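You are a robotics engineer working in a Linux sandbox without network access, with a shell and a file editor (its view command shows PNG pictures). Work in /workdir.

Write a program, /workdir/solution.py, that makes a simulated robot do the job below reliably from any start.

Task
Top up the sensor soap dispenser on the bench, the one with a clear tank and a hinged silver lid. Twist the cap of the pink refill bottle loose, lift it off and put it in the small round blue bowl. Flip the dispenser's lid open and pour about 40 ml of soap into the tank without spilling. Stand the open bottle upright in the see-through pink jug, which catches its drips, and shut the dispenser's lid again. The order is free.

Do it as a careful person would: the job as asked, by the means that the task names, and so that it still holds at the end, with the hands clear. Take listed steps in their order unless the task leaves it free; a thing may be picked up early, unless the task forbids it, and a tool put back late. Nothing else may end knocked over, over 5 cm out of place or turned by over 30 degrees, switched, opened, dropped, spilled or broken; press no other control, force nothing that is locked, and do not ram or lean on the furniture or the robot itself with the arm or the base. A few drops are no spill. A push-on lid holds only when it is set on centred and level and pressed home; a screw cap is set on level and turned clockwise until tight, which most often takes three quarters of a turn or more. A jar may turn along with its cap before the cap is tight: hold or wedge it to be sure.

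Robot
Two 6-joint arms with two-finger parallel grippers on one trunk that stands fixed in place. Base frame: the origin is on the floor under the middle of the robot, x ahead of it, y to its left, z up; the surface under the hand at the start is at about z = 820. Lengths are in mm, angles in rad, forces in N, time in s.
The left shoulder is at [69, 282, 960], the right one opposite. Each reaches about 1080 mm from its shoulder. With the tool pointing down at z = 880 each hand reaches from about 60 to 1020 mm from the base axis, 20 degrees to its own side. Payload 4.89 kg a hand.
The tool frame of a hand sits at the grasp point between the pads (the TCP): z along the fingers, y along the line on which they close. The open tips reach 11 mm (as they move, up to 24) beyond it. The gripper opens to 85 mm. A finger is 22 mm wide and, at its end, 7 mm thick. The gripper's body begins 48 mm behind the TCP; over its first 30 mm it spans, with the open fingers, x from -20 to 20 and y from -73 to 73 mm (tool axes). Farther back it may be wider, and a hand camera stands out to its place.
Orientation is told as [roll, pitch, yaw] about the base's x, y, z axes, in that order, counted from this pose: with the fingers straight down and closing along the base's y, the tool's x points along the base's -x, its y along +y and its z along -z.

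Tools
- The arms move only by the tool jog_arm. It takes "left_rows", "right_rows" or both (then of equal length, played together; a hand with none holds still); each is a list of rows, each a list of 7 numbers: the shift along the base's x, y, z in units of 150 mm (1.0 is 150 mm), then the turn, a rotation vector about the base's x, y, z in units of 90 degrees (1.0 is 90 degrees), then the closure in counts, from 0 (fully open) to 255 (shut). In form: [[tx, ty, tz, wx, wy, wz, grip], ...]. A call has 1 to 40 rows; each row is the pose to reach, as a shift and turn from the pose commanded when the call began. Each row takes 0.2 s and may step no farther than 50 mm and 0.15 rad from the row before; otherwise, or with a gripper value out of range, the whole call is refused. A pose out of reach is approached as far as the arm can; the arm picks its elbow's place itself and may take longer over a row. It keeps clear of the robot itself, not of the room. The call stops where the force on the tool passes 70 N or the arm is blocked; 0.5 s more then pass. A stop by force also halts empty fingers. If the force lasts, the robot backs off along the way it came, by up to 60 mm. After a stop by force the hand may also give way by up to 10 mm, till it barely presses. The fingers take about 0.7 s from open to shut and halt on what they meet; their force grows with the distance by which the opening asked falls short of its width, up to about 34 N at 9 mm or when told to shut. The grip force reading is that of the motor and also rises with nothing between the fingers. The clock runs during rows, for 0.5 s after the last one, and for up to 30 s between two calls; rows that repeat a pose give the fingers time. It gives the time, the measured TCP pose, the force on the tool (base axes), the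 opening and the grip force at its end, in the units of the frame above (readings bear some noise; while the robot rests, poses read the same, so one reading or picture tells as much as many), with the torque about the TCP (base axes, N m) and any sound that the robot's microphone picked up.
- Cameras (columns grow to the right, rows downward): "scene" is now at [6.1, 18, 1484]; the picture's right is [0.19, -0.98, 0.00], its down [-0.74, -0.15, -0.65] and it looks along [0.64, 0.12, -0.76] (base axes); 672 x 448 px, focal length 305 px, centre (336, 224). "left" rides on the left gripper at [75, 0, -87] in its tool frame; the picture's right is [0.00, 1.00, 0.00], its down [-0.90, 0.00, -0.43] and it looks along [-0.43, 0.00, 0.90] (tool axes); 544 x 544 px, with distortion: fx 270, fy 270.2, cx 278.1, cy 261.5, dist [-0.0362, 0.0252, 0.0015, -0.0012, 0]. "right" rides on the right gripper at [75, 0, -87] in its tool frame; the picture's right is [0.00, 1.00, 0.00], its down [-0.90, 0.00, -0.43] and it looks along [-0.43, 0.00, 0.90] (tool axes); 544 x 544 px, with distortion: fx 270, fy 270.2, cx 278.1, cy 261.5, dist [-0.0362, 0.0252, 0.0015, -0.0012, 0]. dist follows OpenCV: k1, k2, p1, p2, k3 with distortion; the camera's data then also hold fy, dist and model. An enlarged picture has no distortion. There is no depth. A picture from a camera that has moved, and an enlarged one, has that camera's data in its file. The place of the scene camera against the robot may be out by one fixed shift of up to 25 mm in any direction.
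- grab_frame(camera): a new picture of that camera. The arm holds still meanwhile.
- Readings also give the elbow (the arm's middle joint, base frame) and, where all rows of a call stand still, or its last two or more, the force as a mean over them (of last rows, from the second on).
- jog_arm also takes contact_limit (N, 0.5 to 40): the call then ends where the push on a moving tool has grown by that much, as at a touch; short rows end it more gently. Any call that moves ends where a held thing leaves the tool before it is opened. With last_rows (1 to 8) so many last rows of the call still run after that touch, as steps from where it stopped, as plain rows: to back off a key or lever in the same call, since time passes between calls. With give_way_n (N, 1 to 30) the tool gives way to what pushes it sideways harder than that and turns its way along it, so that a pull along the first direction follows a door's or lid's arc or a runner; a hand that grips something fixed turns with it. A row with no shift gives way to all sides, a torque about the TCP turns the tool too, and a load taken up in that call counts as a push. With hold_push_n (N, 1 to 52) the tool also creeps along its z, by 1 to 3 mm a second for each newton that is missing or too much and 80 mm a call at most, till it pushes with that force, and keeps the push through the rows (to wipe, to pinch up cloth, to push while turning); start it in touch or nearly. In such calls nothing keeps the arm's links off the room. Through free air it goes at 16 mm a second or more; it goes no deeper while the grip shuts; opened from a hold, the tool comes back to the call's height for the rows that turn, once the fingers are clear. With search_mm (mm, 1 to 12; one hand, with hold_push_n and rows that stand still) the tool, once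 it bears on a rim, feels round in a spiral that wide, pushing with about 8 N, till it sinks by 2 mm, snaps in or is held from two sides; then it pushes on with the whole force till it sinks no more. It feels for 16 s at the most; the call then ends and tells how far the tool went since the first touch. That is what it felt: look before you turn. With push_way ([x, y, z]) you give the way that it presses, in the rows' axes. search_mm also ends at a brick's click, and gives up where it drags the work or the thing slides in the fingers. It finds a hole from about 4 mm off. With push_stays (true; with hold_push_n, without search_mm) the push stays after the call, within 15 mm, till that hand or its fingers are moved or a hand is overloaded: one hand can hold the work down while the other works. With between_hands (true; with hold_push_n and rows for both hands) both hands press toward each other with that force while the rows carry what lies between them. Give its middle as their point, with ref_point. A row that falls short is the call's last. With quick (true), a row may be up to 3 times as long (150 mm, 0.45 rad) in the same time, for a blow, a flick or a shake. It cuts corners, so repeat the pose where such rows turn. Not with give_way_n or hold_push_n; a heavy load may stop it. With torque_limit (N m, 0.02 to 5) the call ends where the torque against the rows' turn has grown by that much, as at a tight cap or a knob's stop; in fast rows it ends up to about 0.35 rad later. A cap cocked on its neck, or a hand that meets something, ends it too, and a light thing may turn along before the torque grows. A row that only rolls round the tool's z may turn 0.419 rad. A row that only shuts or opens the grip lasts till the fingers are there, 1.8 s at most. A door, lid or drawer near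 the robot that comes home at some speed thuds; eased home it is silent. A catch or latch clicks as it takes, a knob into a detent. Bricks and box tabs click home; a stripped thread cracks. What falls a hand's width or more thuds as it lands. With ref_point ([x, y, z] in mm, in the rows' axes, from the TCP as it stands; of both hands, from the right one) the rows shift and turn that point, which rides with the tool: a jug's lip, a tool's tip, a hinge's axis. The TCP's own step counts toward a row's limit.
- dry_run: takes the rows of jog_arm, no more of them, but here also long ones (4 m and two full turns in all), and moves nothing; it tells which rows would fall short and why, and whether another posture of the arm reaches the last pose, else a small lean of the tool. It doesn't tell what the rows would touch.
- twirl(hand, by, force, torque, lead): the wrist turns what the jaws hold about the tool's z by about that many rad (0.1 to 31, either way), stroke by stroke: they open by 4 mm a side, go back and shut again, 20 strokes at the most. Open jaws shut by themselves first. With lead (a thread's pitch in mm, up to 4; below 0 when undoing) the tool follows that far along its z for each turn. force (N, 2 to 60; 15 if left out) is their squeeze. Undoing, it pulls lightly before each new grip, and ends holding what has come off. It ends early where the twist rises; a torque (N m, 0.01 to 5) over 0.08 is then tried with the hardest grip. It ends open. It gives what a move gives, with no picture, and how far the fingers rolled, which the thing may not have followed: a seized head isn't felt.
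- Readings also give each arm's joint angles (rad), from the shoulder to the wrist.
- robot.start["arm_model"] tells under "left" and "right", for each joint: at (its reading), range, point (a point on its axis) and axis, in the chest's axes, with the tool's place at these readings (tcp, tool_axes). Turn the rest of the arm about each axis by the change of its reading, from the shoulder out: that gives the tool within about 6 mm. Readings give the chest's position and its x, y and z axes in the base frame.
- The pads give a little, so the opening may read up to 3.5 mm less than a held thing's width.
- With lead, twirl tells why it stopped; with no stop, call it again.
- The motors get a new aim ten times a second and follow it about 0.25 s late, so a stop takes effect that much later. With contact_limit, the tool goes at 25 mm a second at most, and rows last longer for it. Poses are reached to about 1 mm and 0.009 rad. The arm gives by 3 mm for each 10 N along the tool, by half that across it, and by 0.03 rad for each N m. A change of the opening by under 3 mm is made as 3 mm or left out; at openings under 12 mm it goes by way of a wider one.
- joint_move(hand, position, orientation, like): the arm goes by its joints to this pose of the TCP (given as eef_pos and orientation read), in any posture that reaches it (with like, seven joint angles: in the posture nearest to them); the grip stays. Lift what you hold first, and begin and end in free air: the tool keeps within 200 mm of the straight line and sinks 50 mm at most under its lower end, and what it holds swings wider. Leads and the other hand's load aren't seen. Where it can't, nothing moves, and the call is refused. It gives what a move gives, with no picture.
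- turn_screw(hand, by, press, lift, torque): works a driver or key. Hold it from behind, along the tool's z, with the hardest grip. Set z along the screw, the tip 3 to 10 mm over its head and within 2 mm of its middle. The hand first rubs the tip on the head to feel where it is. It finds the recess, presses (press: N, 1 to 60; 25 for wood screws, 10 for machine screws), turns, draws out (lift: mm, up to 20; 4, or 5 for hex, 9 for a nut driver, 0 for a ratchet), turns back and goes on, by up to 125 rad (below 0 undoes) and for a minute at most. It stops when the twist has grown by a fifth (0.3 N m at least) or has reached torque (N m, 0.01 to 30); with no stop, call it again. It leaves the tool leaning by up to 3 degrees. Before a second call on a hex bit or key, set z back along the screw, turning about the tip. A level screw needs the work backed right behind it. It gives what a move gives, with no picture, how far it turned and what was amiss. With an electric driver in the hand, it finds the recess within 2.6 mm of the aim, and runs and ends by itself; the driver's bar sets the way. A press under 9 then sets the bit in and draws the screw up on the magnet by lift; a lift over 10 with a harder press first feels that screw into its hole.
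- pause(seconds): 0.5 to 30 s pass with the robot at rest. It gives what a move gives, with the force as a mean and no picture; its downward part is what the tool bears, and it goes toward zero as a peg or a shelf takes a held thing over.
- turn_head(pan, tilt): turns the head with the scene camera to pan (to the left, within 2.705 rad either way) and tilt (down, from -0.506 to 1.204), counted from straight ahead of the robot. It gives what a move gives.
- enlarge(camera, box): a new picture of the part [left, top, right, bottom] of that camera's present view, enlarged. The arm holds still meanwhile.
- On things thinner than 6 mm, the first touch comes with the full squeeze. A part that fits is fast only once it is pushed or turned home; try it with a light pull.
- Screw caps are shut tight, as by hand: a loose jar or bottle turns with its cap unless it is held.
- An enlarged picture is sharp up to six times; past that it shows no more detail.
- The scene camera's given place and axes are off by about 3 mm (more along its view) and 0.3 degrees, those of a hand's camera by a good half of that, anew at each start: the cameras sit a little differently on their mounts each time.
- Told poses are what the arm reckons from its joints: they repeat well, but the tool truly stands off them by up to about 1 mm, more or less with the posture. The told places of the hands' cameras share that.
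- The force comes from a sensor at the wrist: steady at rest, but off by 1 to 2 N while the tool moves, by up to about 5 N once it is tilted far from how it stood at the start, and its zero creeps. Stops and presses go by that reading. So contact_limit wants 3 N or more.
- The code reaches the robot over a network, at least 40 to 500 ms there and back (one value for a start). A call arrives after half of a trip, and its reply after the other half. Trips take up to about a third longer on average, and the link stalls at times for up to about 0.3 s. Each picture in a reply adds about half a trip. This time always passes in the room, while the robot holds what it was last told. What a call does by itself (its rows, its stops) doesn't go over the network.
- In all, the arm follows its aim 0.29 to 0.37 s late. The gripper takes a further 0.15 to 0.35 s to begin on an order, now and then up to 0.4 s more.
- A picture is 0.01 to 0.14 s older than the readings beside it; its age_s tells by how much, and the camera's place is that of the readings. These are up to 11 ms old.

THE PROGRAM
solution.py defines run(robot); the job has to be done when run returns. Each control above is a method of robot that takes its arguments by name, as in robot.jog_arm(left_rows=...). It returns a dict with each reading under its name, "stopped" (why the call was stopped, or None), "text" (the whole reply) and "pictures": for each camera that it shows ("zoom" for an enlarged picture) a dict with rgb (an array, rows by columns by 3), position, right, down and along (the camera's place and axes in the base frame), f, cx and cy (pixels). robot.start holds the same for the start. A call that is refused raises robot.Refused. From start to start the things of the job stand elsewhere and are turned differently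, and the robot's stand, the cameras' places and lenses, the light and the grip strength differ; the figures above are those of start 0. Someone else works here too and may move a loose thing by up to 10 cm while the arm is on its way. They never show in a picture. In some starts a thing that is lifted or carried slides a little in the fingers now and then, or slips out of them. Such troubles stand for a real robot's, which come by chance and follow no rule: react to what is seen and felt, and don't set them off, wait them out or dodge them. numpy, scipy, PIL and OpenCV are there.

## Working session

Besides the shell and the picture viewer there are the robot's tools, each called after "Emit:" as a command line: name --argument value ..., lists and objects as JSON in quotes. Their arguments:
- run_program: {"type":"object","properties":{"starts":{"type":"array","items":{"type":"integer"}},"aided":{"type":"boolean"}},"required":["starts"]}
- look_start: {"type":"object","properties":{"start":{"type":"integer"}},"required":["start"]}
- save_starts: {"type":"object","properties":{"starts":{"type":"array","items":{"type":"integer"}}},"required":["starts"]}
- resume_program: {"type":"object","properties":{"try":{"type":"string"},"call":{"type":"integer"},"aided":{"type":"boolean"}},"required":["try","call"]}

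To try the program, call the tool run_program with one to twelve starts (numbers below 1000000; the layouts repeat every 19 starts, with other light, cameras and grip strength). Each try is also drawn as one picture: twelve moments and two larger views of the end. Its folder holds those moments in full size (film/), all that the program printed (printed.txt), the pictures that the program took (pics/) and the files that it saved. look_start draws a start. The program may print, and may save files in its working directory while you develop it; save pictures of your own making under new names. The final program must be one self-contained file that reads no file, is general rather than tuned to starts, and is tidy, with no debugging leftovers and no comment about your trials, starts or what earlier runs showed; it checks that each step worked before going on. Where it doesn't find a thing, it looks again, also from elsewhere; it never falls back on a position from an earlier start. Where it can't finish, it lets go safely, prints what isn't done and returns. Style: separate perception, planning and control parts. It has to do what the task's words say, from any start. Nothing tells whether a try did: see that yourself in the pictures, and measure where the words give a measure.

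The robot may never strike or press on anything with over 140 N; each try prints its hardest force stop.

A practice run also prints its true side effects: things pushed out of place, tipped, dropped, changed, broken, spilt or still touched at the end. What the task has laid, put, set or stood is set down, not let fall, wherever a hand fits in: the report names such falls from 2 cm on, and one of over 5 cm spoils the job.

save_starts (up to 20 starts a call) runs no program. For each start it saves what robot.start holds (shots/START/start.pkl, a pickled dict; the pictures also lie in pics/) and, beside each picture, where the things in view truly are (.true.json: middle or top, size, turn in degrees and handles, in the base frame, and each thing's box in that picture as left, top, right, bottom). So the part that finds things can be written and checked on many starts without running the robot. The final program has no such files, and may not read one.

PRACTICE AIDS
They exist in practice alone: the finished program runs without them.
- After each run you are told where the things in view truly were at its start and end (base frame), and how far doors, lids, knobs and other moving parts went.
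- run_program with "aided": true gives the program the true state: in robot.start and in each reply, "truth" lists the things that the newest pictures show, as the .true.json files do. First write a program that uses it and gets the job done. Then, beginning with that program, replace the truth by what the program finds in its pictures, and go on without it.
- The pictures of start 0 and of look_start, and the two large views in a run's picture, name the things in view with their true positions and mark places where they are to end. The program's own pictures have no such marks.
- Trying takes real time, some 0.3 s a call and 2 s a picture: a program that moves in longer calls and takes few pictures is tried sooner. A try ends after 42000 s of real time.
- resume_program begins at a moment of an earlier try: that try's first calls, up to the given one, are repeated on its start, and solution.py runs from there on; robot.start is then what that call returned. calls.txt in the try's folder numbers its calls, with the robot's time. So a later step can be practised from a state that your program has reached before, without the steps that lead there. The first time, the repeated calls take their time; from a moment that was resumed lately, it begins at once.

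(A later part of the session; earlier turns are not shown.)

View /workdir/v/scenes0.png

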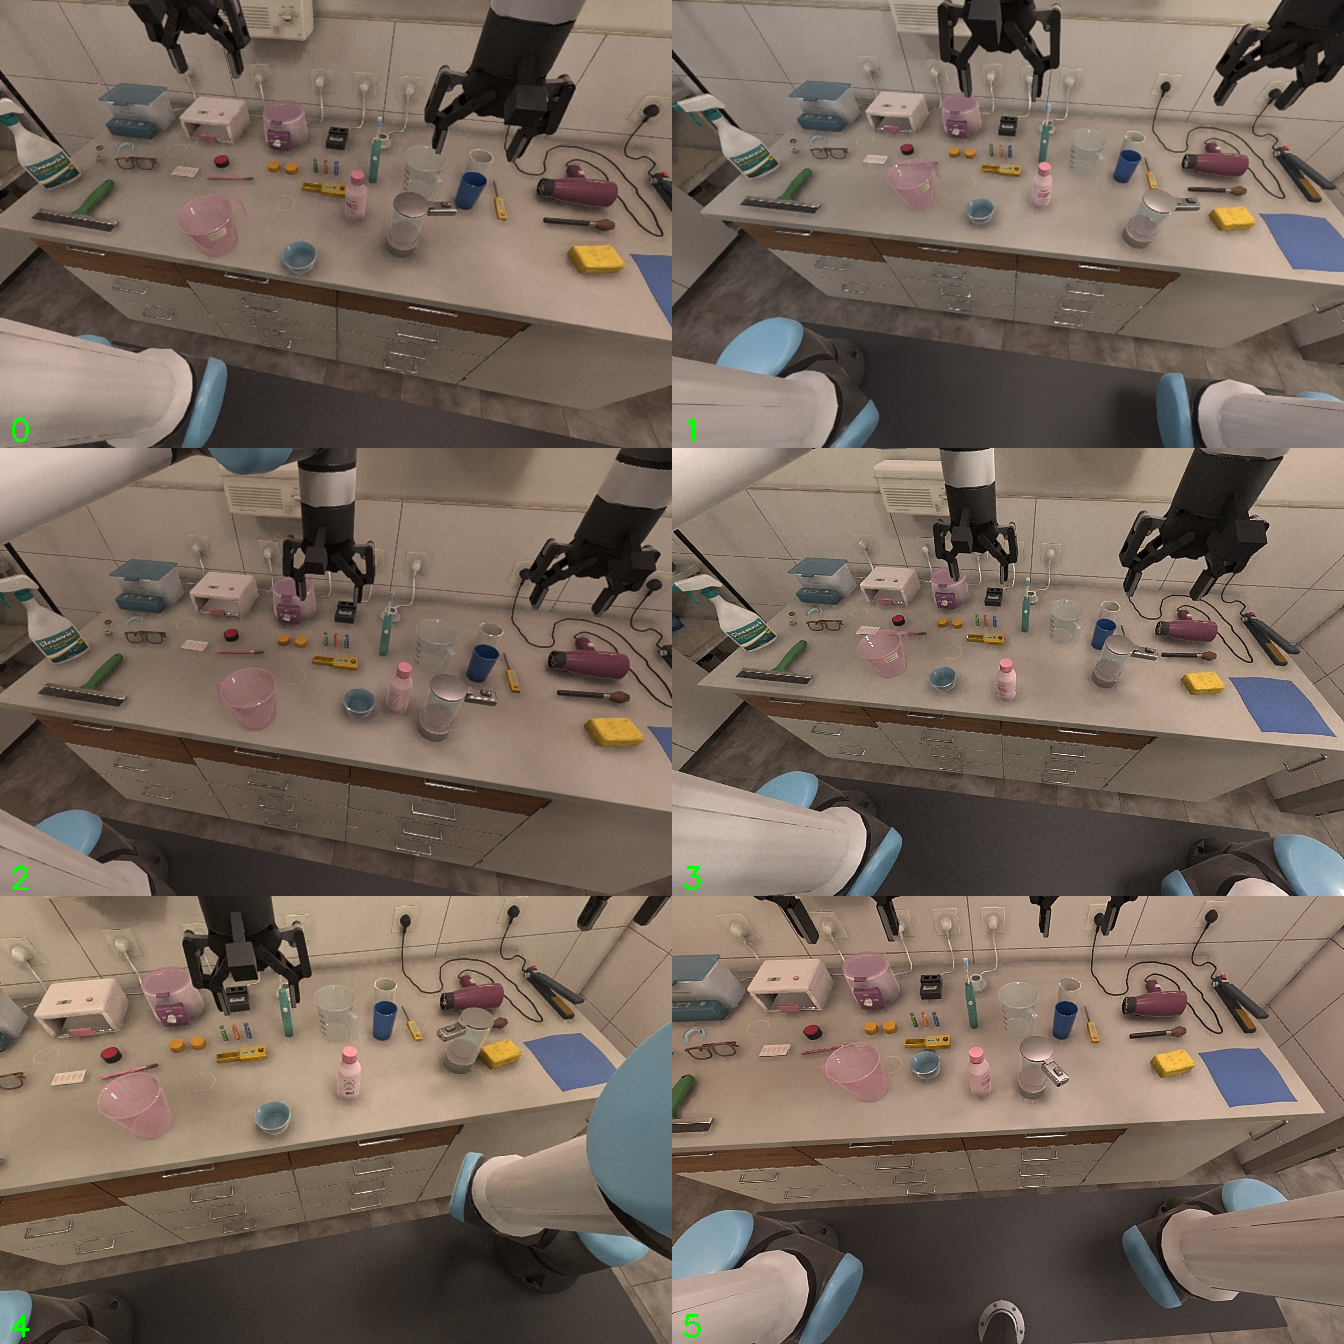

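View /workdir/v/scenes6.png

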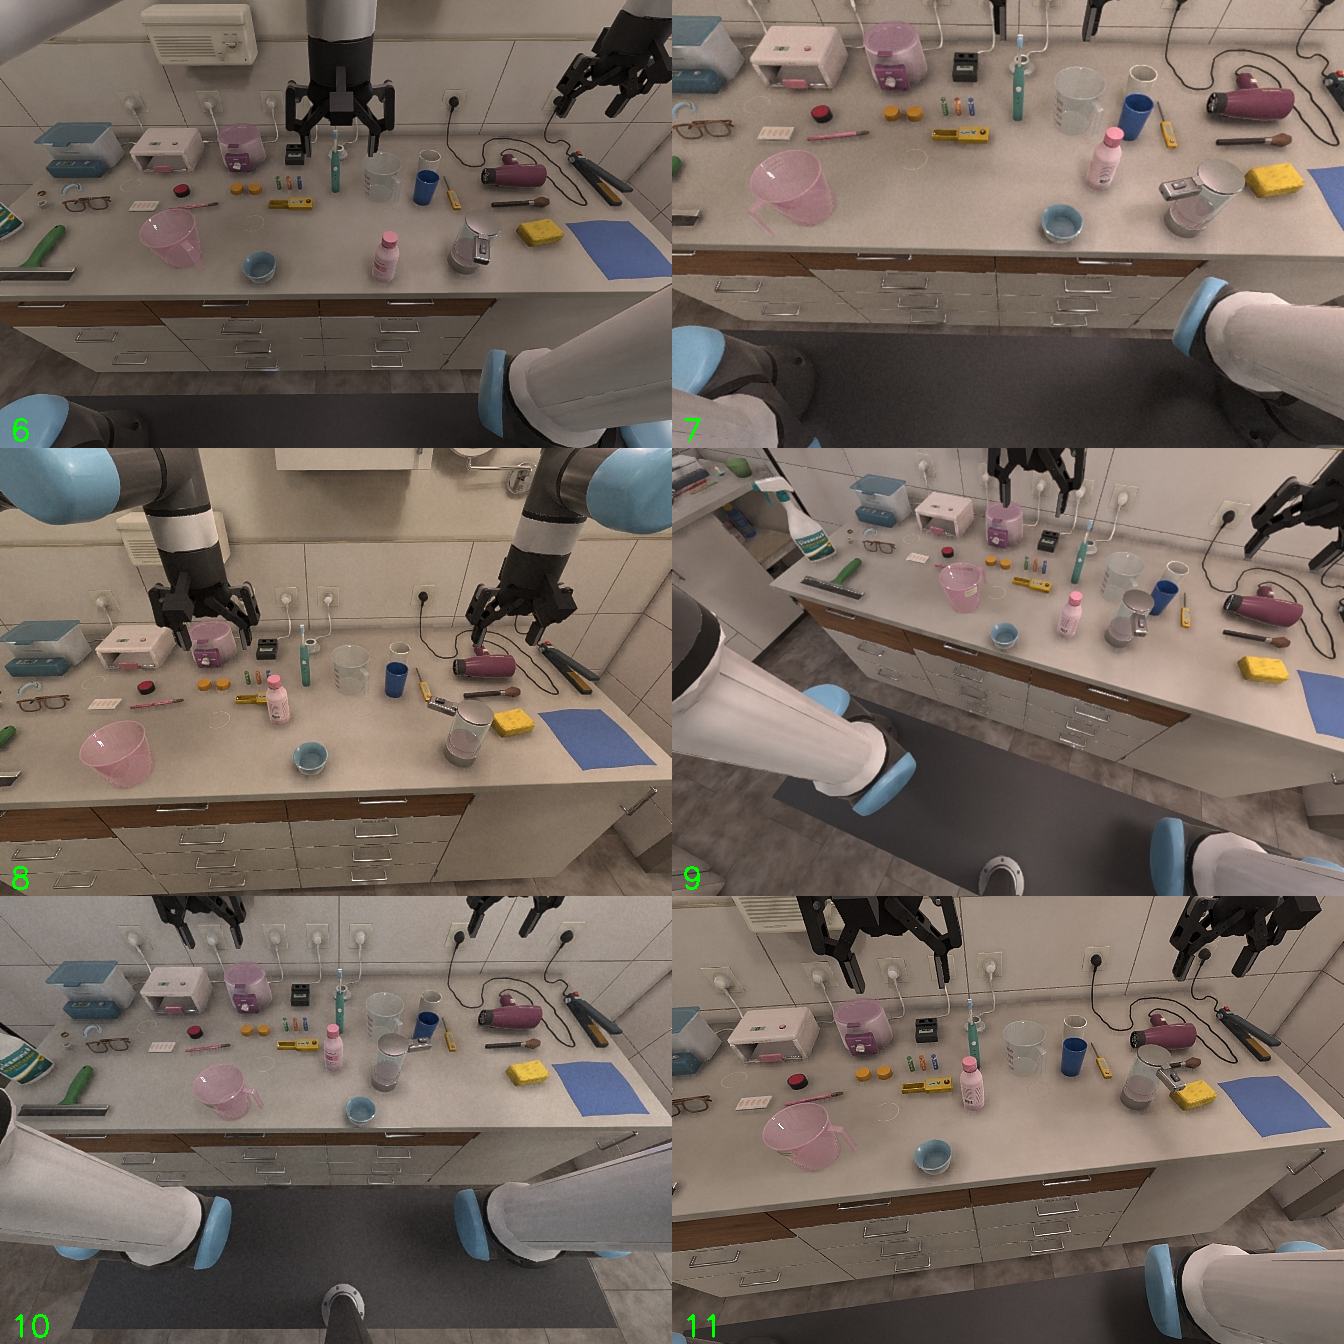

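```bash
mkdir -p /workdir/dev && cd /workdir/dev && cat > base0.py <<'EOF'
import math, pickle, time
import numpy as np, cv2
from scipy.spatial.transform import Rotation

R_DOWN = np.diag([-1.0, 1.0, -1.0])
UP = np.array([0, 0, 1.0])
def rv(v): return Rotation.from_rotvec(np.asarray(v, float)).as_matrix()
def logr(R): return Rotation.from_matrix(R).as_rotvec()
def rot_of(rpy): return Rotation.from_euler('xyz', rpy).as_matrix() @ R_DOWN
def rpy_of(R): return Rotation.from_matrix(R @ R_DOWN.T).as_euler('xyz')
def tool_rot(az, lean=0.0, spin=0.0):
    return rv([0, 0, az]) @ rv([0, -lean, 0]) @ R_DOWN @ rv([0, 0, spin])
def project(pic, P):
    d = np.asarray(P, float) - pic['position']
    z = d @ pic['along']
    x, y = d @ pic['right'] / z, d @ pic['down'] / z
    if 'dist' in pic and pic['dist'] is not None:
        k1, k2, p1, p2, k3 = pic['dist']
        r2 = x * x + y * y
        g = 1 + r2 * (k1 + r2 * (k2 + r2 * k3))
        x, y = x * g + 2 * p1 * x * y + p2 * (r2 + 2 * x * x), y * g + p1 * (r2 + 2 * y * y) + 2 * p2 * x * y
    return np.stack([pic['cx'] + pic['f'] * x, pic['cy'] + pic.get('fy', pic['f']) * y], -1)

class Bot:
    def __init__(s, robot):
        s.r = robot; s.last = robot.start; s.grip = {'left': 0, 'right': 0}
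        s.pics = dict(robot.start.get('pictures') or {}); s.truth = {}; s.note(robot.start)
    def note(s, rep):
        if 'left_eef_pos' in rep: s.last = rep
        for t in rep.get('truth', []) or []: s.truth[t['name']] = t
        s.pics.update(rep.get('pictures') or {})
        return rep
    def pose(s, h): return np.array(s.last[h + '_eef_pos'], float), rot_of(s.last[h + '_orientation'])
    def go(s, h, p=None, R=None, grip=None, step=40, turn=0.12, **kw):
        for _ in range(4):
            p0, R0 = s.pose(h)
            p = p0 if p is None else np.array(p, float); R = R0 if R is None else R
            if grip is not None: s.grip[h] = grip
            w = logr(R @ R0.T)
            n = max(1, math.ceil(np.linalg.norm(p - p0) / step), math.ceil(np.linalg.norm(w) / turn))
            rows = [list((p - p0) * k / n / 150) + list(w * k / n / (math.pi / 2)) + [s.grip[h]] for k in range(1, n + 1)]
            rep = s.note(s.r.jog_arm(**{h + '_rows': [[float(x) for x in r] for r in rows[:40]]}, **kw))
            if rep['stopped']: print('STOP', rep['stopped'])
            if n <= 40 or rep['stopped']: return rep
    def zoom(s, cam, P, radius):
        pic = s.note(s.r.grab_frame(camera=cam))['pictures'][cam]
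        u = project(pic, P); r = pic['f'] * radius / ((np.array(P) - pic['position']) @ pic['along'])
        H, W = pic['rgb'].shape[:2]
        box = [int(max(0, u[0] - r)), int(max(0, u[1] - r)), int(min(W, u[0] + r)), int(min(H, u[1] + r))]
        rep = s.note(s.r.enlarge(camera=cam, box=box))
        return rep['pictures']['zoom']
    def aim(s, h, target, dist, R):
        """place the hand so that the target lies on a ray clear of the fingers"""
        ray = R @ np.array([-0.1, 0, 0.995])
        cam = np.array(target) - ray * dist
        return s.go(h, cam - R @ np.array([75, 0, -87.0]), R)
EOF
cat > e1.py <<'EOF'
def run(robot):
    b = Bot(robot)
    T = b.truth
    print(T)
    lid = np.array(T['sensor soap dispenser lid']['centre'])
    bot = np.array(T['soap refill bottle']['centre'])
    z = b.zoom('scene', lid - [0, 20, 70], 130)
    print({k: (v if k != 'rgb' else v.shape) for k, v in z.items()})
    b.zoom('scene', bot, 130)
    rep = b.aim('right', lid + [0, -25, 0], 220, tool_rot(0))
    print(rep['text']); print(rep.keys())
    b.zoom('right', lid + [0, -25, 0], 90)
    rep = b.aim('right', lid + [0, -25, -40], 260, tool_rot(0.2, 1.0))
    print(rep['text'])
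    b.zoom('right', lid + [0, -25, -60], 110)
    b.zoom('right', lid + [0, -25, 0], 70)
    b.zoom('right', bot, 90)
    print(b.note(robot.pause(seconds=2))['text'])
    print(robot.dry_run(right_rows=[[0,0,1,0,0,0,0]]))
EOF
cat base0.py e1.py > ../solution.py
```

```text
(no output)
```

Emit:
run_program --starts '[0]' --aided true

```text
start 0: the program ran to its end; ended at 10 s after 16 calls; force stops 0; side effects: none; picture: runs/002_start0/film.png
truly, at the start (base frame, mm): soap refill bottle middle [613.0, 84.0, 894.0], turned -129.0 degrees; soap bowl middle [421.0, 194.0, 840.0], turned 167.0 degrees; sensor soap dispenser lid middle [526.0, -53.0, 975.0], turned to -0.0 degrees (shut 0.0, open 100.0); sensor soap dispenser middle [533.0, -83.0, 895.0], turned 12.0 degrees; pink mug top [445.0, 428.0, 824.0], turned -34.0 degrees; sensor soap dispenser switch middle [542.0, -130.0, 973.0], turned to -0.0 degrees (shut 0.0, open 24.0); soap refill bottle cap middle [613.0, 84.0, 961.0], turned -129.0 degrees; water mug middle [460.0, 418.0, 877.0], turned -34.0 degrees
truly, at the end (base frame, mm): soap refill bottle middle [613.0, 84.0, 894.0], turned -129.0 degrees; soap bowl middle [421.0, 194.0, 840.0], turned 167.0 degrees; sensor soap dispenser lid middle [526.0, -53.0, 975.0], turned to -0.0 degrees (shut 0.0, open 100.0); sensor soap dispenser middle [533.0, -83.0, 895.0], turned 12.0 degrees; pink mug top [445.0, 428.0, 824.0], turned -34.0 degrees; sensor soap dispenser switch middle [542.0, -130.0, 973.0], turned to -0.0 degrees (shut 0.0, open 24.0); soap refill bottle cap middle [613.0, 84.0, 961.0], turned -129.0 degrees; measuring jug middle [734.0, -99.0, 883.0], turned -150.0 degrees; tumbler middle [720.0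, -230.0, 868.0], turned -90.0 degrees; electric toothbrush button middle [755.0, 50.0, 920.0], slid to -0.0 (shut 0.0, open 2.0); water mug middle [460.0, 418.0, 877.0], turned -34.0 degrees; bath thermometer button middle [681.0, -330.0, 834.0], slid to -0.0 (shut 0.0, open 2.0); electric toothbrush middle [770.0, 50.0, 931.0], turned -90.0 degrees; battery tester test button middle [695.0, 136.0, 839.0], slid to -0.0 (shut 0.0, open 2.0)
truly, parts that move: sensor soap dispenser lid turns from 0 (shut) to 100 (open) degrees: -0 at the start, -0 to -0 on the way, -0 at the end; sensor soap dispenser switch turns from 0 (shut) to 24 (open) degrees: -0 at the start, -0 to -0 on the way, -0 at the end; electric toothbrush button slides from 0 (shut) to 2 (open) mm: -0 at the start, -0 to -0 on the way, -0 at the end; battery tester test button slides from 0 (shut) to 2 (open) mm: -0 at the start, -0 to -0 on the way, -0 at the end; bath thermometer button slides from 0 (shut) to 2 (open) mm: -0 at the start, -0 to -0 on the way, -0 at the end
]]
head pan, tilt: [0.192, 0.862]
{'stopped': None, 'text': 'every row is in reach', 'every row is in reach': '', 'truth': [{'name': 'soap refill bottle', 'centre': [613.0, 84.0, 894.0], 'size': [56.0, 56.0, 148.0], 'yaw': -129.0, 'tilt': 0, 'foot_top_z': [820.0, 968.0]}, {'name': 'soap bowl', 'centre': [421.0, 194.0, 840.0], 'size': [84.0, 82.0, 41.0], 'yaw': 167.0, 'tilt': 0, 'foot_top_z': [820.0, 861.0]}, {'name': 'sensor soap dispenser lid', 'centre': [526.0, -53.0, 975.0], 'handles': [[536.0, -98.0, 975.0]], 'moves': 'turns', 'axis': [-0.98, -0.2, 0.0], 'pivot': [518.0, -12.0, 972.0], 'now': -0.0, 'shut_open': [0.0, 100.0]}, {'name': 'sensor soap dispenser', 'centre': [533.0, -83.0, 895.0], 'size': [80.0, 146.0, 150.0], 'yaw':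 12.0, 'tilt': 0, 'foot_top_z': [820.0, 970.0]}, {'name': 'pink mug', 'top': [445.0, 428.0, 824.0], 'size': [72.0, 72.0], 'yaw': -34.0}, {'name': 'sensor soap dispenser switch', 'centre': [542.0, -130.0, 973.0], 'handles': [[541.0, -124.0, 978.0]], 'moves': 'turns', 'axis': [-0.98, -0.2, 0.0], 'pivot': [542.0, -129.0, 971.0], 'now': -0.0, 'shut_open': [0.0, 24.0]}, {'name': 'soap refill bottle cap', 'centre': [613.0, 84.0, 961.0], 'size': [34.0, 34.0, 20.0], 'yaw': -129.0, 'tilt': 0, 'foot_top_z': [951.0, 971.0]}, {'name': 'measuring jug', 'centre': [734.0, -99.0, 883.0], 'size': [152.0, 113.0, 125.0], 'yaw': -150.0, 'tilt': 0, 'foot_top_z': [820.0, 945.0], 'handles': [[674.0, -134.0, 895.0]]}, {'name': 'tumbler', 'centre': [720.0, -230.0, 868.0], 'size': [68.0, 66.0, 95.0], 'yaw': -90.0, 'tilt': 0, 'foot_top_z': [820.0, 915.0]}, {'name': 'electric toothbrush button', 'centre': [755.0, 50.0, 920.0], 'handles': [[752.0, 50.0, 920.0]], 'moves': 'slides', 'axis': [1.0, 0.0, 0.0], 'now': -0.0, 'shut_open': [0.0, 2.0]}, {'name': 'water mug', 'centre': [460.0, 418.0, 877.0], 'size': [164.0, 125.0, 114.0], 'yaw': -34.0, 'tilt': 0, 'foot_top_z': [820.0, 934.0], 'handles': [[523.0, 376.0, 884.0]]}, {'name': 'bath thermometer button', 'centre': [681.0, -330.0, 834.0], 'handles': [[681.0, -330.0, 837.0]], 'moves': 'slides', 'axis': [0.0, 0.0, -1.0], 'now': -0.0, 'shut_open': [0.0, 2.0]}, {'name': 'electric toothbrush', 'centre': [770.0, 50.0, 931.0], 'size': [28.0, 28.0, 222.0], 'yaw': -90.0, 'tilt': 0, 'foot_top_z': [820.0, 1042.0]}, {'name': 'battery tester test button', 'centre': [695.0, 136.0, 839.0], 'handles': [[695.0, 136.0, 842.0]], 'moves': 'slides', 'axis': [0.0, 0.0, -1.0], 'now': -0.0, 'shut_open': [0.0, 2.0]}], 'pictures': {}}
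```

```bash
cd /workdir/runs/002_start0; ls . pics film; cat calls.txt | cut -c1-200; cut -c1-400 printed.txt | sed -n 2,26p
```

```text
.:
calls.txt
film
film.png
pics
printed.txt
solution.py

film:
00_0s.png
01_0s.png
02_0s.png
03_0s.png
04_0s.png
05_1s.png
06_1s.png
07_6s.png
08_6s.png
09_6s.png
10_10s.png
11_10s.png

pics:
000_left.json
000_left.png
000_right.json
000_right.png
000_scene.json
000_scene.png
001_scene.json
001_scene.png
002_zoom.json
002_zoom.png
003_scene.json
003_scene.png
004_zoom.json
004_zoom.png
006_right.json
006_right.png
007_zoom.json
007_zoom.png
010_right.json
010_right.png
011_zoom.json
011_zoom.png
012_right.json
012_right.png
013_zoom.json
013_zoom.png
014_right.json
014_right.png
015_zoom.json
015_zoom.png
1 0.1 s grab_frame
2 0.3 s enlarge
3 0.5 s grab_frame
4 0.7 s enlarge
5 3.0 s jog_arm
6 3.2 s grab_frame
7 3.4 s enlarge
8 6.0 s jog_arm
9 6.1 s grab_frame
10 6.3 s enlarge
11 6.5 s grab_frame
12 6.7 s enlarge
13 6.9 s grab_frame
14 7.2 s enlarge
15 9.9 s pause
16 10.0 s dry_run
{'position': array([   6.1,   18. , 1484. ]), 'right': array([ 0.1916, -0.9815,  0.    ]), 'down': array([-0.7447, -0.1454, -0.6514]), 'along': array([ 0.6393,  0.1248, -0.7587]), 'f': 1313.9, 'cx': 12.9, 'cy': 219.7, 'age_s': 0.046, 'rgb': (448, 672, 3)}
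time_s: 3.0
left_eef_pos: [464.4, 313.4, 1273.4]
left_orientation: [0.0, 0.0, 0.0]
left_contact_force: [-0.1, -0.2, 0.2]
left_moment: [0.02, -0.01, 0.02]
left_opening: 85.2
left_finger_force: 0.0
left_joint angles: [-0.068, -0.168, 0.0, 1.384, 1.216, 1.571, -0.068]
left_elbow: [-10.8, 408.0, 1379.1]
right_eef_pos: [579.5, -78.4, 1107.0]
right_orientation: [0.002, 0.004, 0.0]
right_contact_force: [-0.4, -0.2, -0.4]
right_moment: [0.04, -0.04, 0.01]
right_opening: 85.2
right_finger_force: 0.0
right_joint angles: [0.363, 0.278, 0.0, 1.344, 1.618, 1.569, 0.363]
right_elbow: [165.9, -372.0, 1368.9]
right joints allow a turn about the tool's z of: [2.618, -3.316]
chest position: [0.0, 0.1, 960.1]
chest axes: [[1.0, 0.0001, 0.0001], [-0.0001, 1.0, 0.0], [-0.0001, 0.0, 1.0]]
head pan, tilt: [0.192, 0.862]
dict_keys(['stopped', 'text', 'time_s', 'left_eef_pos', 'left_orientation', 'left_contact_force', 'left_moment', 'left_opening', 'left_finger_force', 'left_joint angles', 'left_elbow', 'right_eef_pos', 'right_orientation', 'right_contact_force', 'right_moment', 'right_opening', 'right_finger_force', 'right_joint angles', 'right_elbow', "right joints allow a turn about the tool's z of", 'chest posi
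time_s: 6.0
left_eef_pos: [464.7, 313.4, 1273.2]
```

```bash
cd /workdir; cat > dev/mont.py <<'EOF'
import sys,cv2,numpy as np
def mont(files,out,cols=3,h=448):
    ims=[]
    for f in files:
        im=cv2.imread(f) if isinstance(f,str) else f
        s=h/im.shape[0]; im=cv2.resize(im,None,fx=s,fy=s,interpolation=cv2.INTER_AREA if s<1 else cv2.INTER_CUBIC)
        if isinstance(f,str): cv2.putText(im,f.split('/')[-1][:-4],(5,16),0,0.5,(0,255,0),1)
        ims.append(im)
    rows=[np.hstack(ims[i:i+cols]) for i in range(0,len(ims),cols)]
    W=max(r.shape[1] for r in rows)
    cv2.imwrite(out,np.vstack([np.pad(r,((0,0),(0,W-r.shape[1]),(0,0))) for r in rows]))
if __name__=='__main__':
    mont(sys.argv[4:],sys.argv[1],int(sys.argv[2]),int(sys.argv[3]))
EOF
P=runs/002_start0/pics; python3 dev/mont.py v/a.png 3 520 $P/002_zoom.png $P/007_zoom.png $P/010_right.png $P/011_zoom.png $P/013_zoom.png $P/015_zoom.png; cat $P/007_zoom.json; grep -A19 'time_s: 9.9' runs/002_start0/printed.txt | cut -c1-150
```

```text
{"position": [504.2, -78.6, 1194.2], "right": [0.0011, 1.0, 0.0028], "down": [0.9035, -0.0023, 0.4286], "along": [0.4286, 0.002, -0.9035], "f": 615.2, "cx": 272.4, "cy": 497.1, "age_s": 0.033}time_s: 9.9
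left_eef_pos: [464.6, 313.4, 1273.3]
left_orientation: [0.0, 0.0, 0.0]
left_contact_force: [0.1, 0.1, -0.4]
left_mean force: [0.07, 0.1, -0.4]
left_moment: [0.0, 0.01, 0.02]
left_opening: 85.2
left_finger_force: 0.0
left_joint angles: [-0.068, -0.168, 0.0, 1.384, 1.216, 1.571, -0.068]
left_elbow: [-10.1, 408.1, 1378.9]
right_eef_pos: [409.5, -101.1, 1068.9]
right_orientation: [0.002, -1.004, 0.195]
right_contact_force: [-2.3, 0.7, 1.0]
right_mean force: [-2.34, 0.82, 1.13]
right_moment: [-0.03, -0.04, -0.16]
right_opening: 85.2
right_finger_force: 0.0
right_joint angles: [0.642, -0.145, 0.0, 2.452, 3.266, 1.943, 0.251]
right_elbow: [7.0, -451.0, 1381.2]
chest position: [0.1, 0.1, 960.1]
```

View /workdir/v/a.png

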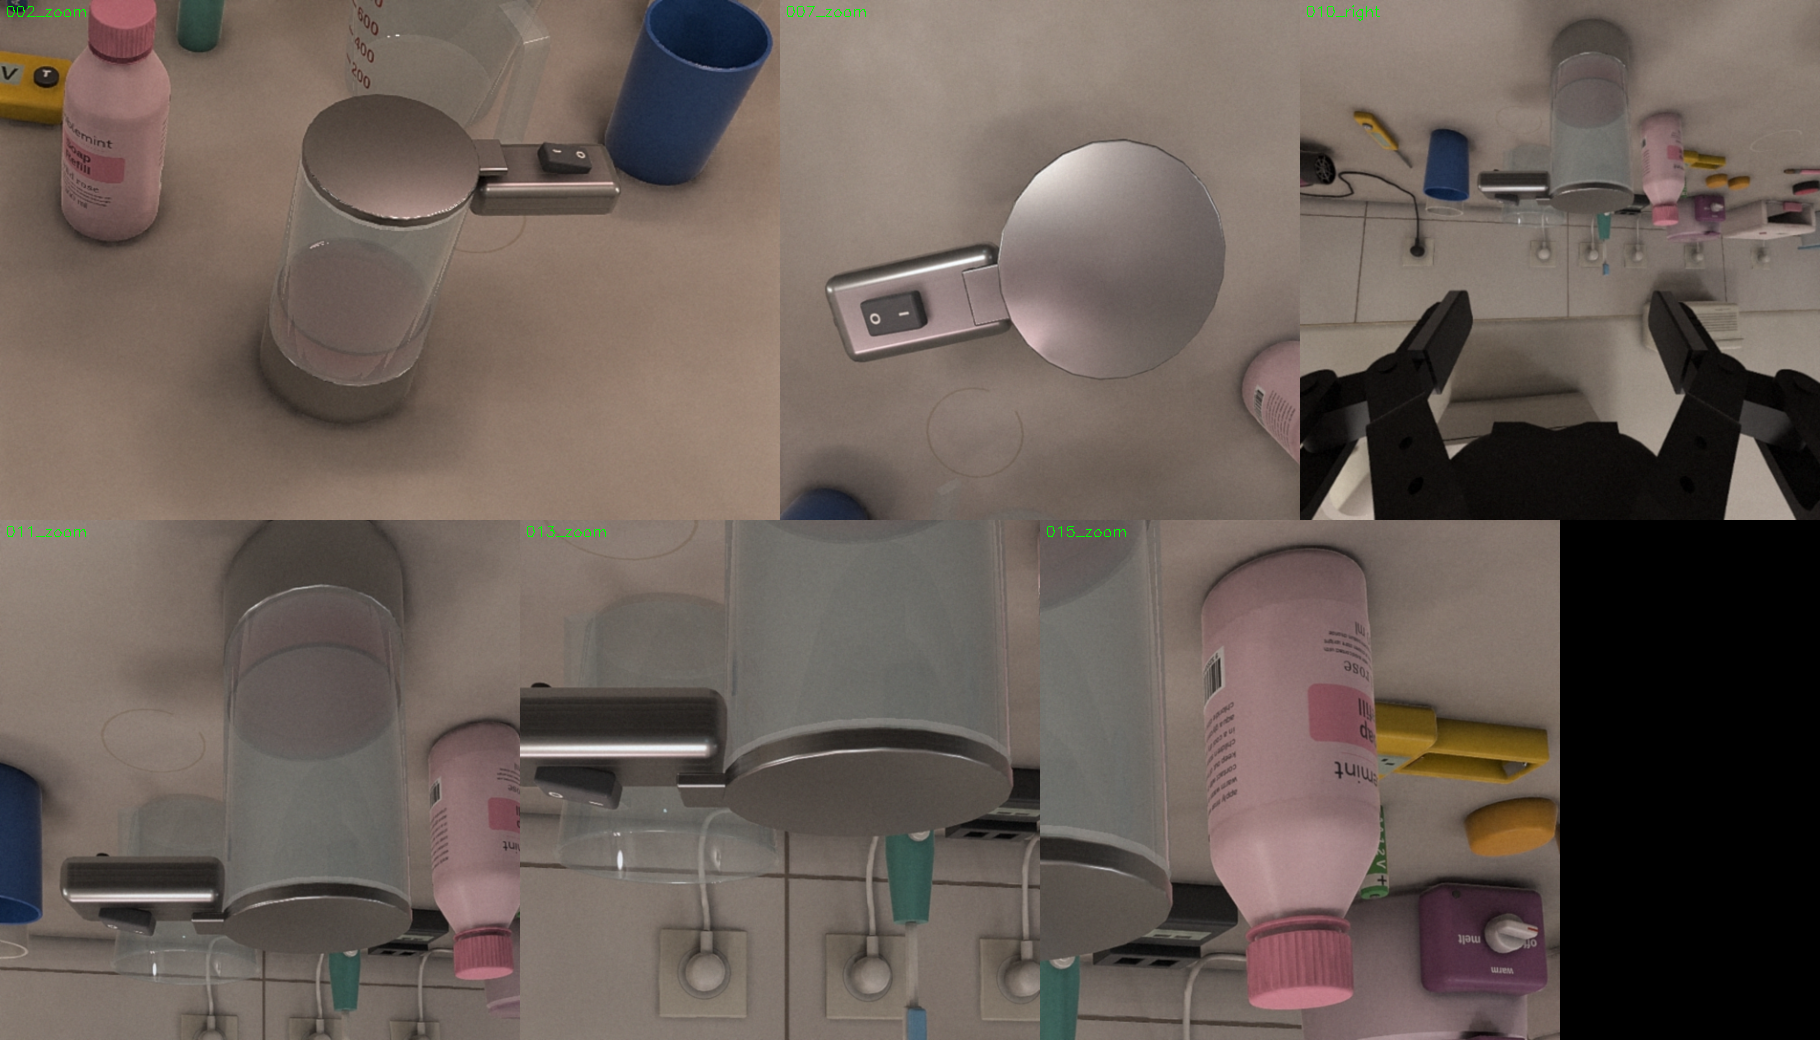

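```bash
cd /workdir; cat > dev/util.py <<'EOF'
import json,cv2,numpy as np,sys
sys.path.insert(0,'/workdir/dev')
from base0 import project
from mont import mont
def load(path):
    path=path.replace('.png','').replace('.json','')
    d=json.load(open(path+'.json'))
    for k in ('position','right','down','along','dist'):
        if k in d: d[k]=np.array(d[k],float)
    d['rgb']=cv2.imread(path+'.png')[:,:,::-1].copy()
    return d
def plane(pic,o,a,b,ra,rb,s=6,grid=10):
    A,B=np.meshgrid(np.arange(ra[0],ra[1],1/s),np.arange(rb[1],rb[0],-1/s))
    P=np.array(o)+A[...,None]*np.array(a)+B[...,None]*np.array(b)
    u=project(pic,P).astype(np.float32)
    im=cv2.remap(pic['rgb'][:,:,::-1].copy(),u[...,0],u[...,1],cv2.INTER_CUBIC)
    im=np.clip(im*1.4,0,255).astype(np.uint8)
    if grid:
        for x in range(int(np.ceil(ra[0]/grid))*grid,int(ra[1]),grid):
            X=int((x-ra[0])*s); cv2.putText(im,str(x),(X-8,12),0,0.35,(0,255,0),1)
            for y in range(int(np.ceil(rb[0]/grid))*grid,int(rb[1]),grid):
                cv2.circle(im,(X,int((rb[1]-y)*s)),1,(0,255,0),-1)
        for y in range(int(np.ceil(rb[0]/grid))*grid,int(rb[1]),grid):
            cv2.putText(im,str(y),(0,int((rb[1]-y)*s)+4),0,0.35,(0,255,255),1)
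    return im
EOF
python3 -c "
import sys; sys.path.insert(0,'dev')
from util import *
P='runs/002_start0/pics/'
a=np.radians(11.6-90); u=np.array([np.cos(a),np.sin(a),0]); v=np.array([-u[1],u[0],0])
c=np.array([526.4,-51.0,0])
i1=plane(load(P+'007_zoom'),c+[0,0,977],u,v,(-50,115),(-50,50),5)
i2=plane(load(P+'013_zoom'),c-v*10,u,[0,0,1],(-50,115),(920,1000),5)
p=load(P+'015_zoom'); B=np.array([613,84,0.]); d=B-p['position']; d[2]=0; d/=np.linalg.norm(d)
i3=plane(p,B,[d[1],-d[0],0],[0,0,1],(-45,45),(805,985),5)
cv2.imwrite('v/a.png',np.hstack([np.vstack([i1,i2]),i3]))
"
```

```text
(no output)
```

View /workdir/v/a.png

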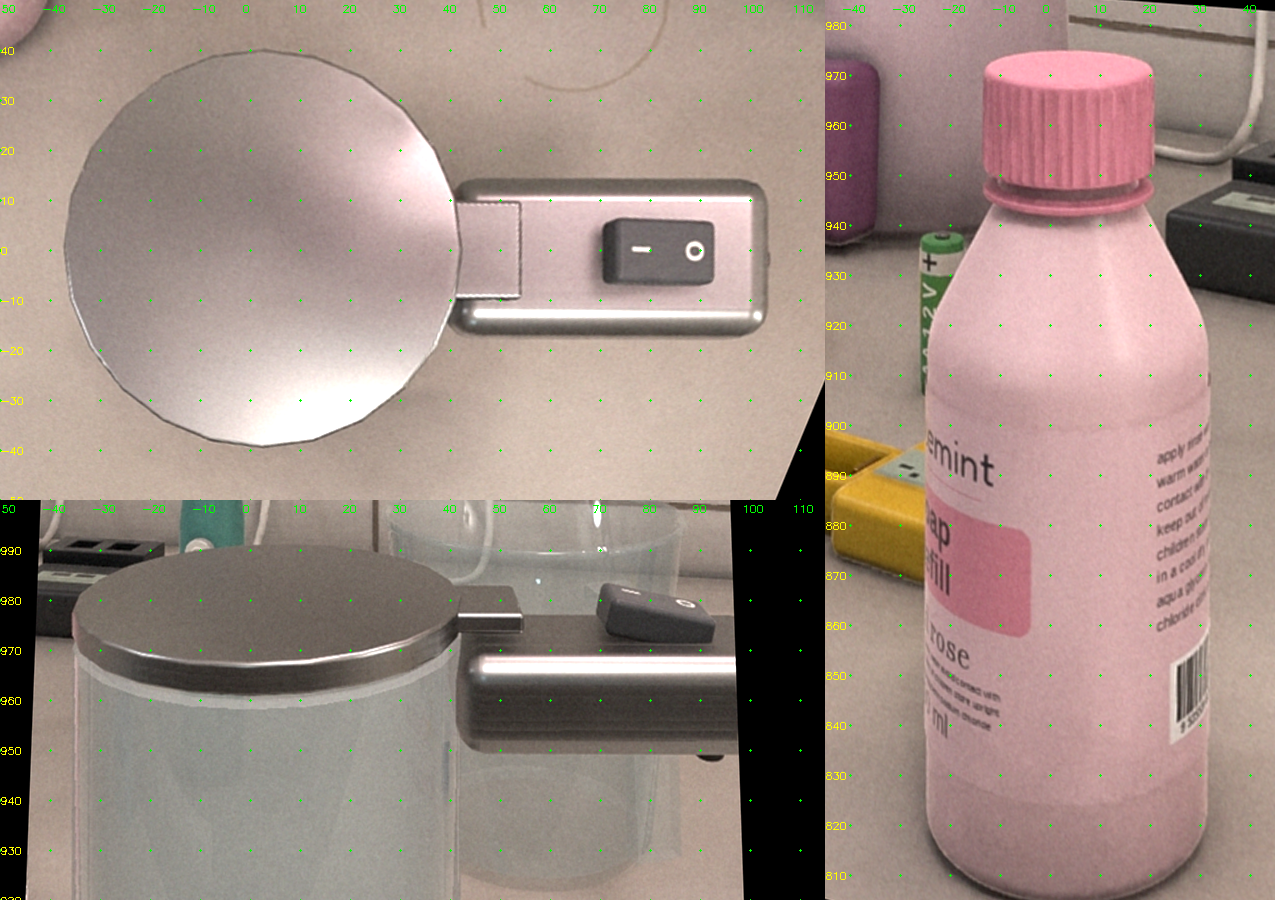

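```bash
cd /workdir/dev && cat >> base0.py <<'EOF'
    def path(s, h, poses, grip=None, **kw):
        if grip is not None: s.grip[h] = grip
        for i in range(0, len(poses), 40):
            p0, R0 = s.pose(h)
            rows = [[float(x) for x in list((p - p0) / 150) + list(logr(R @ R0.T) / (math.pi / 2)) + [s.grip[h]]] for p, R in poses[i:i + 40]]
            rep = s.note(s.r.jog_arm(**{h + '_rows': rows}, **kw))
            if rep['stopped']: print('STOP', rep['stopped']); break
        return rep
    def shut(s, h, g):
        s.grip[h] = g
        return s.note(s.r.jog_arm(**{h + '_rows': [[0, 0, 0, 0, 0, 0, g]] * 3}))
    def show(s, h, tag='', *names):
        L = s.last
        print(tag, 't', L['time_s'], L[h + '_eef_pos'], L[h + '_orientation'], 'F', L.get(h + '_mean force', L[h + '_contact_force']), 'M', L[h + '_moment'], 'open', L[h + '_opening'], L[h + '_finger_force'])
        for n in names:
            t = s.truth.get(n, {}); print('     ', n, {k: t[k] for k in ('centre', 'now', 'yaw', 'tilt') if k in t})
LID='sensor soap dispenser lid'; DSP='sensor soap dispenser'; BOT='soap refill bottle'; CAP='soap refill bottle cap'
EOF
cat > e2.py <<'EOF'
def run(robot):
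    b = Bot(robot); T = b.truth; h = 'right'
    b.go(h, [450, -280, 900], tool_rot(0))
    for g in (0, 60, 100, 140, 170, 200, 255):
        b.shut(h, g); b.go(h, [450, -280, 855])
        b.go(h, [450, -280, 825], step=2, contact_limit=3); b.show(h, f'touch {g}')
        b.go(h, [450, -280, 860])
    lid = T[LID]; c = np.array(lid['centre']); piv = np.array(lid['pivot'])
    u = np.array(lid['handles'][0]) - piv; u[2] = 0; u /= np.linalg.norm(u)
    ax = np.cross(u, UP)
    R = tool_rot(math.atan2(u[1], u[0]))
    b.go(h, [450, -280, 1080], grip=165)
    p = c + u * 53; p[2] = 971.7 + 24
    b.go(h, p + [0, 0, 60], R); b.go(h, p, R, contact_limit=4); b.show(h, 'at tab')
    b.zoom('scene', c, 100); robot.grab_frame(camera=h)
    b.shut(h, 215); b.note(robot.grab_frame(camera='scene')); b.show(h, 'pinched', LID, DSP)
    def arc(a): 
        Q = rv(ax * math.radians(a)); return piv + Q @ (p - piv), Q @ R
    prev = 0
    for a in (3, 6, 10, 20, 30, 45):
        b.path(h, [arc(x) for x in np.linspace(prev, a, 6)[1:]]); prev = a
        b.note(robot.grab_frame(camera='scene')); b.show(h, f'arc {a}', LID, DSP)
    b.zoom('scene', c, 120)
    b.shut(h, 150); b.note(robot.grab_frame(camera='scene')); b.show(h, 'released', LID, DSP)
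    b.note(robot.pause(seconds=3)); b.note(robot.grab_frame(camera='scene')); b.show(h, 'later', LID, DSP)
EOF
cat base0.py e2.py > ../solution.py
```

```text
(no output)
```

Emit:
run_program --starts '[0]' --aided true

```text
start 0: the program ran to its end; ended at 75 s after 55 calls; force stops 0; side effects: none; picture: runs/003_start0/film.png
truly, at the start (base frame, mm): soap refill bottle middle [613.0, 84.0, 894.0], turned -129.0 degrees; soap bowl middle [421.0, 194.0, 840.0], turned 167.0 degrees; sensor soap dispenser lid middle [526.0, -53.0, 975.0], turned to -0.0 degrees (shut 0.0, open 100.0); sensor soap dispenser middle [533.0, -83.0, 895.0], turned 12.0 degrees; pink mug top [445.0, 428.0, 824.0], turned -34.0 degrees; sensor soap dispenser switch middle [542.0, -130.0, 973.0], turned to -0.0 degrees (shut 0.0, open 24.0); soap refill bottle cap middle [613.0, 84.0, 961.0], turned -129.0 degrees; water mug middle [460.0, 418.0, 877.0], turned -34.0 degrees
truly, at the end (base frame, mm): soap refill bottle middle [613.0, 84.0, 894.0], turned -129.0 degrees; soap bowl middle [421.0, 194.0, 840.0], turned 167.0 degrees; sensor soap dispenser lid middle [523.0, -38.0, 1004.0], turned to 45.1 degrees (shut 0.0, open 100.0); sensor soap dispenser middle [532.0, -83.0, 895.0], turned 12.0 degrees; pink mug top [445.0, 428.0, 824.0], turned -34.0 degrees; sensor soap dispenser switch middle [542.0, -130.0, 973.0], turned to -0.0 degrees (shut 0.0, open 24.0); soap refill bottle cap middle [613.0, 84.0, 961.0], turned -129.0 degrees; measuring jug middle [734.0, -99.0, 883.0], turned -150.0 degrees; electric toothbrush button middle [755.0, 50.0, 920.0], slid to -0.0 (shut 0.0, open 2.0); electric toothbrush middle [770.0, 50.0, 931.0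], turned -90.0 degrees; tumbler middle [720.0, -230.0, 868.0], turned -90.0 degrees; battery tester test button middle [695.0, 136.0, 839.0], slid to -0.0 (shut 0.0, open 2.0); battery tester middle [695.0, 193.0, 829.0], turned -90.0 degrees; bath thermometer middle [751.0, -330.0, 826.0], turned 0.0 degrees; rechargeable battery middle [780.0, 170.0, 845.0], turned -90.0 degrees; tumbler middle [830.0, -260.0, 868.0], turned -90.0 degrees
truly, parts that move: sensor soap dispenser lid turns from 0 (shut) to 100 (open) degrees: -0 at the start, -0 to 45.2 on the way, 45.1 at the end; sensor soap dispenser switch turns from 0 (shut) to 24 (open) degrees: -0 at the start, -0 to -0 on the way, -0 at the end; make-up drawer slides from 0 (shut) to 495 (open) mm: 0 at the start, 0 to 0 on the way, 0 at the end; electric toothbrush button slides from 0 (shut) to 2 (open) mm: -0 at the start, -0 to -0 on the way, -0 at the end; rollers drawer slides from 0 (shut) to 495 (open) mm: 0 at the start, 0 to 0 on the way, 0 at the end; battery tester test button slides from 0 (shut) to 2 (open) mm: -0 at the start, -0 to -0 on the way, -0 at the end
0, -0.002, -1.368] F [0.61, -0.34, 0.13] M [0.02, 0.04, -0.02] open 20.1 21.9
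      sensor soap dispenser lid {'centre': [526.0, -53.0, 975.0], 'now': -0.0}
      sensor soap dispenser {'centre': [532.0, -84.0, 895.0], 'yaw': 11.0, 'tilt': 0}
arc 3 t 58.6 [536.8, -103.2, 999.7] [0.0, -0.049, -1.365] F [1.3, -1.2, -0.7] M [-0.03, 0.04, -0.03] open 20.1 21.6
      sensor soap dispenser lid {'centre': [526.0, -52.0, 977.0], 'now': 2.1}
      sensor soap dispenser {'centre': [532.0, -83.0, 895.0], 'yaw': 11.0, 'tilt': 0}
arc 6 t 60.6 [536.2, -101.8, 1005.9] [0.001, -0.11, -1.361] F [1.2, -0.4, -0.6] M [0.06, 0.12, -0.02] open 20.1 21.9
      sensor soap dispenser lid {'centre': [526.0, -52.0, 979.0], 'now': 6.0}
      sensor soap dispenser {'centre': [532.0, -83.0, 895.0], 'yaw': 12.0, 'tilt': 0}
arc 10 t 62.5 [535.8, -99.9, 1012.3] [0.0, -0.171, -1.365] F [0.8, -0.7, -1.0] M [0.1, 0.09, -0.02] open 20.1 21.8
      sensor soap dispenser lid {'centre': [526.0, -52.0, 982.0], 'now': 10.0}
      sensor soap dispenser {'centre': [532.0, -83.0, 895.0], 'yaw': 12.0, 'tilt': 0}
arc 20 t 64.5 [533.7, -91.0, 1026.5] [0.0, -0.353, -1.366] F [0.3, -2.2, -1.0] M [0.09, -0.05, 0.03] open 20.1 21.8
      sensor soap dispenser lid {'centre': [525.0, -49.0, 989.0], 'now': 19.5}
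      sensor soap dispenser {'centre': [532.0, -83.0, 895.0], 'yaw': 11.0, 'tilt': 0}
arc 30 t 66.5 [531.8, -80.8, 1039.5] [-0.002, -0.522, -1.363] F [0.9, -2.2, -0.3] M [0.22, 0.0, 0.02] open 20.1 21.5
      sensor soap dispenser lid {'centre': [524.0, -46.0, 995.0], 'now': 29.5}
      sensor soap dispenser {'centre': [532.0, -83.0, 895.0], 'yaw': 12.0, 'tilt': 0}
arc 45 t 68.4 [527.4, -61.0, 1056.2] [0.005, -0.782, -1.368] F [0.1, -1.3, 0.9] M [0.32, 0.01, 0.06] open 20.1 22.1
      sensor soap dispenser lid {'centre': [523.0, -38.0, 1004.0], 'now': 45.2}
      sensor soap dispenser {'centre': [532.0, -83.0, 895.0], 'yaw': 12.0, 'tilt': 0}
released t 70.8 [527.5, -60.8, 1056.2] [0.005, -0.782, -1.366] F [-0.02, -1.77, 0.63] M [0.28, -0.02, 0.09] open 35.7 0.0
      sensor soap dispenser lid {'centre': [523.0, -38.0, 1004.0], 'now': 45.1}
      sensor soap dispenser {'centre': [532.0, -83.0, 895.0], 'yaw': 12.0, 'tilt': 0}
later t 74.6 [527.5, -60.8, 1056.1] [0.005, -0.782, -1.366] F [-0.09, -1.82, 0.65] M [0.25, 0.0, 0.07] open 35.7 0.0
      sensor soap dispenser lid {'centre': [523.0, -38.0, 1004.0], 'now': 45.1}
      sensor soap dispenser {'centre': [532.0, -83.0, 895.0], 'yaw': 12.0, 'tilt': 0}
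```

```bash
cd /workdir; head -24 runs/003_start0/printed.txt | cut -c1-220; P=runs/003_start0/pics; ls $P | tr '\n' ' '; python3 dev/mont.py v/a.png 2 400 $(ls $P/*zoom.png)
```

```text
STOP stopped in row 14 (right hand): the force on the tool changed by as much as was asked; the commanded pose now lies on the row's line, as far along as the tool got
touch 0 t 8.7 [450.3, -279.5, 830.7] [0.002, 0.002, 0.0] F [0.4, -0.3, 0.1] M [0.06, 0.04, 0.02] open 85.2 0.3
STOP stopped in row 11 (right hand): the force on the tool changed by as much as was asked; the commanded pose now lies on the row's line, as far along as the tool got
touch 60 t 15.5 [449.9, -279.4, 837.6] [0.002, 0.0, 0.0] F [0.4, -0.4, 0.4] M [0.05, 0.04, 0.01] open 65.1 0.0
STOP stopped in row 9 (right hand): the force on the tool changed by as much as was asked; the commanded pose now lies on the row's line, as far along as the tool got
touch 100 t 21.7 [450.0, -280.2, 840.2] [0.002, 0.0, 0.0] F [1.0, 0.3, 0.6] M [-0.03, 0.11, 0.02] open 52.5 0.1
STOP stopped in row 9 (right hand): the force on the tool changed by as much as was asked; the commanded pose now lies on the row's line, as far along as the tool got
touch 140 t 27.7 [450.1, -280.3, 842.6] [0.002, 0.0, 0.0] F [0.5, 0.5, 0.8] M [-0.07, 0.04, 0.02] open 38.4 0.0
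STOP stopped in row 8 (right hand): the force on the tool changed by as much as was asked; the commanded pose now lies on the row's line, as far along as the tool got
touch 170 t 33.5 [450.2, -280.2, 843.5] [0.002, -0.002, 0.0] F [0.8, -0.1, 0.2] M [0.01, 0.08, 0.02] open 28.5 0.1
STOP stopped in row 8 (right hand): the force on the tool changed by as much as was asked; the commanded pose now lies on the row's line, as far along as the tool got
touch 200 t 39.2 [449.8, -279.6, 844.0] [0.002, -0.002, 0.0] F [0.5, -0.7, 0.6] M [0.09, 0.05, 0.01] open 18.3 0.2
STOP stopped in row 8 (right hand): the force on the tool changed by as much as was asked; the commanded pose now lies on the row's line, as far along as the tool got
touch 255 t 45.1 [450.1, -279.4, 843.7] [0.002, -0.002, 0.0] F [-0.2, 0.0, 1.0] M [0.03, -0.01, 0.0] open 0.0 24.7
at tab t 54.3 [536.7, -105.4, 996.1] [0.001, -0.002, -1.367] F [-0.2, -0.2, 0.1] M [0.03, -0.01, 0.01] open 30.0 0.1
pinched t 56.6 [536.9, -105.4, 996.2] [0.0, -0.002, -1.368] F [0.61, -0.34, 0.13] M [0.02, 0.04, -0.02] open 20.1 21.9
      sensor soap dispenser lid {'centre': [526.0, -53.0, 975.0], 'now': -0.0}
      sensor soap dispenser {'centre': [532.0, -84.0, 895.0], 'yaw': 11.0, 'tilt': 0}
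arc 3 t 58.6 [536.8, -103.2, 999.7] [0.0, -0.049, -1.365] F [1.3, -1.2, -0.7] M [-0.03, 0.04, -0.03] open 20.1 21.6
      sensor soap dispenser lid {'centre': [526.0, -52.0, 977.0], 'now': 2.1}
      sensor soap dispenser {'centre': [532.0, -83.0, 895.0], 'yaw': 11.0, 'tilt': 0}
arc 6 t 60.6 [536.2, -101.8, 1005.9] [0.001, -0.11, -1.361] F [1.2, -0.4, -0.6] M [0.06, 0.12, -0.02] open 20.1 21.9
      sensor soap dispenser lid {'centre': [526.0, -52.0, 979.0], 'now': 6.0}
      sensor soap dispenser {'centre': [532.0, -83.0, 895.0], 'yaw': 12.0, 'tilt': 0}
000_left.json 000_left.png 000_right.json 000_right.png 000_scene.json 000_scene.png 042_scene.json 042_scene.png 043_zoom.json 043_zoom.png 044_right.json 044_right.png 046_scene.json 046_scene.png 048_scene.json 048_scene.png 050_scene.json 050_scene.png 052_scene.json 052_scene.png 054_scene.json 054_scene.png 056_scene.json 056_scene.png 058_scene.json 058_scene.png 059_scene.json 059_scene.png 060_zoom.json 060_zoom.png 062_scene.json 062_scene.png 064_scene.json 064_scene.png 
```

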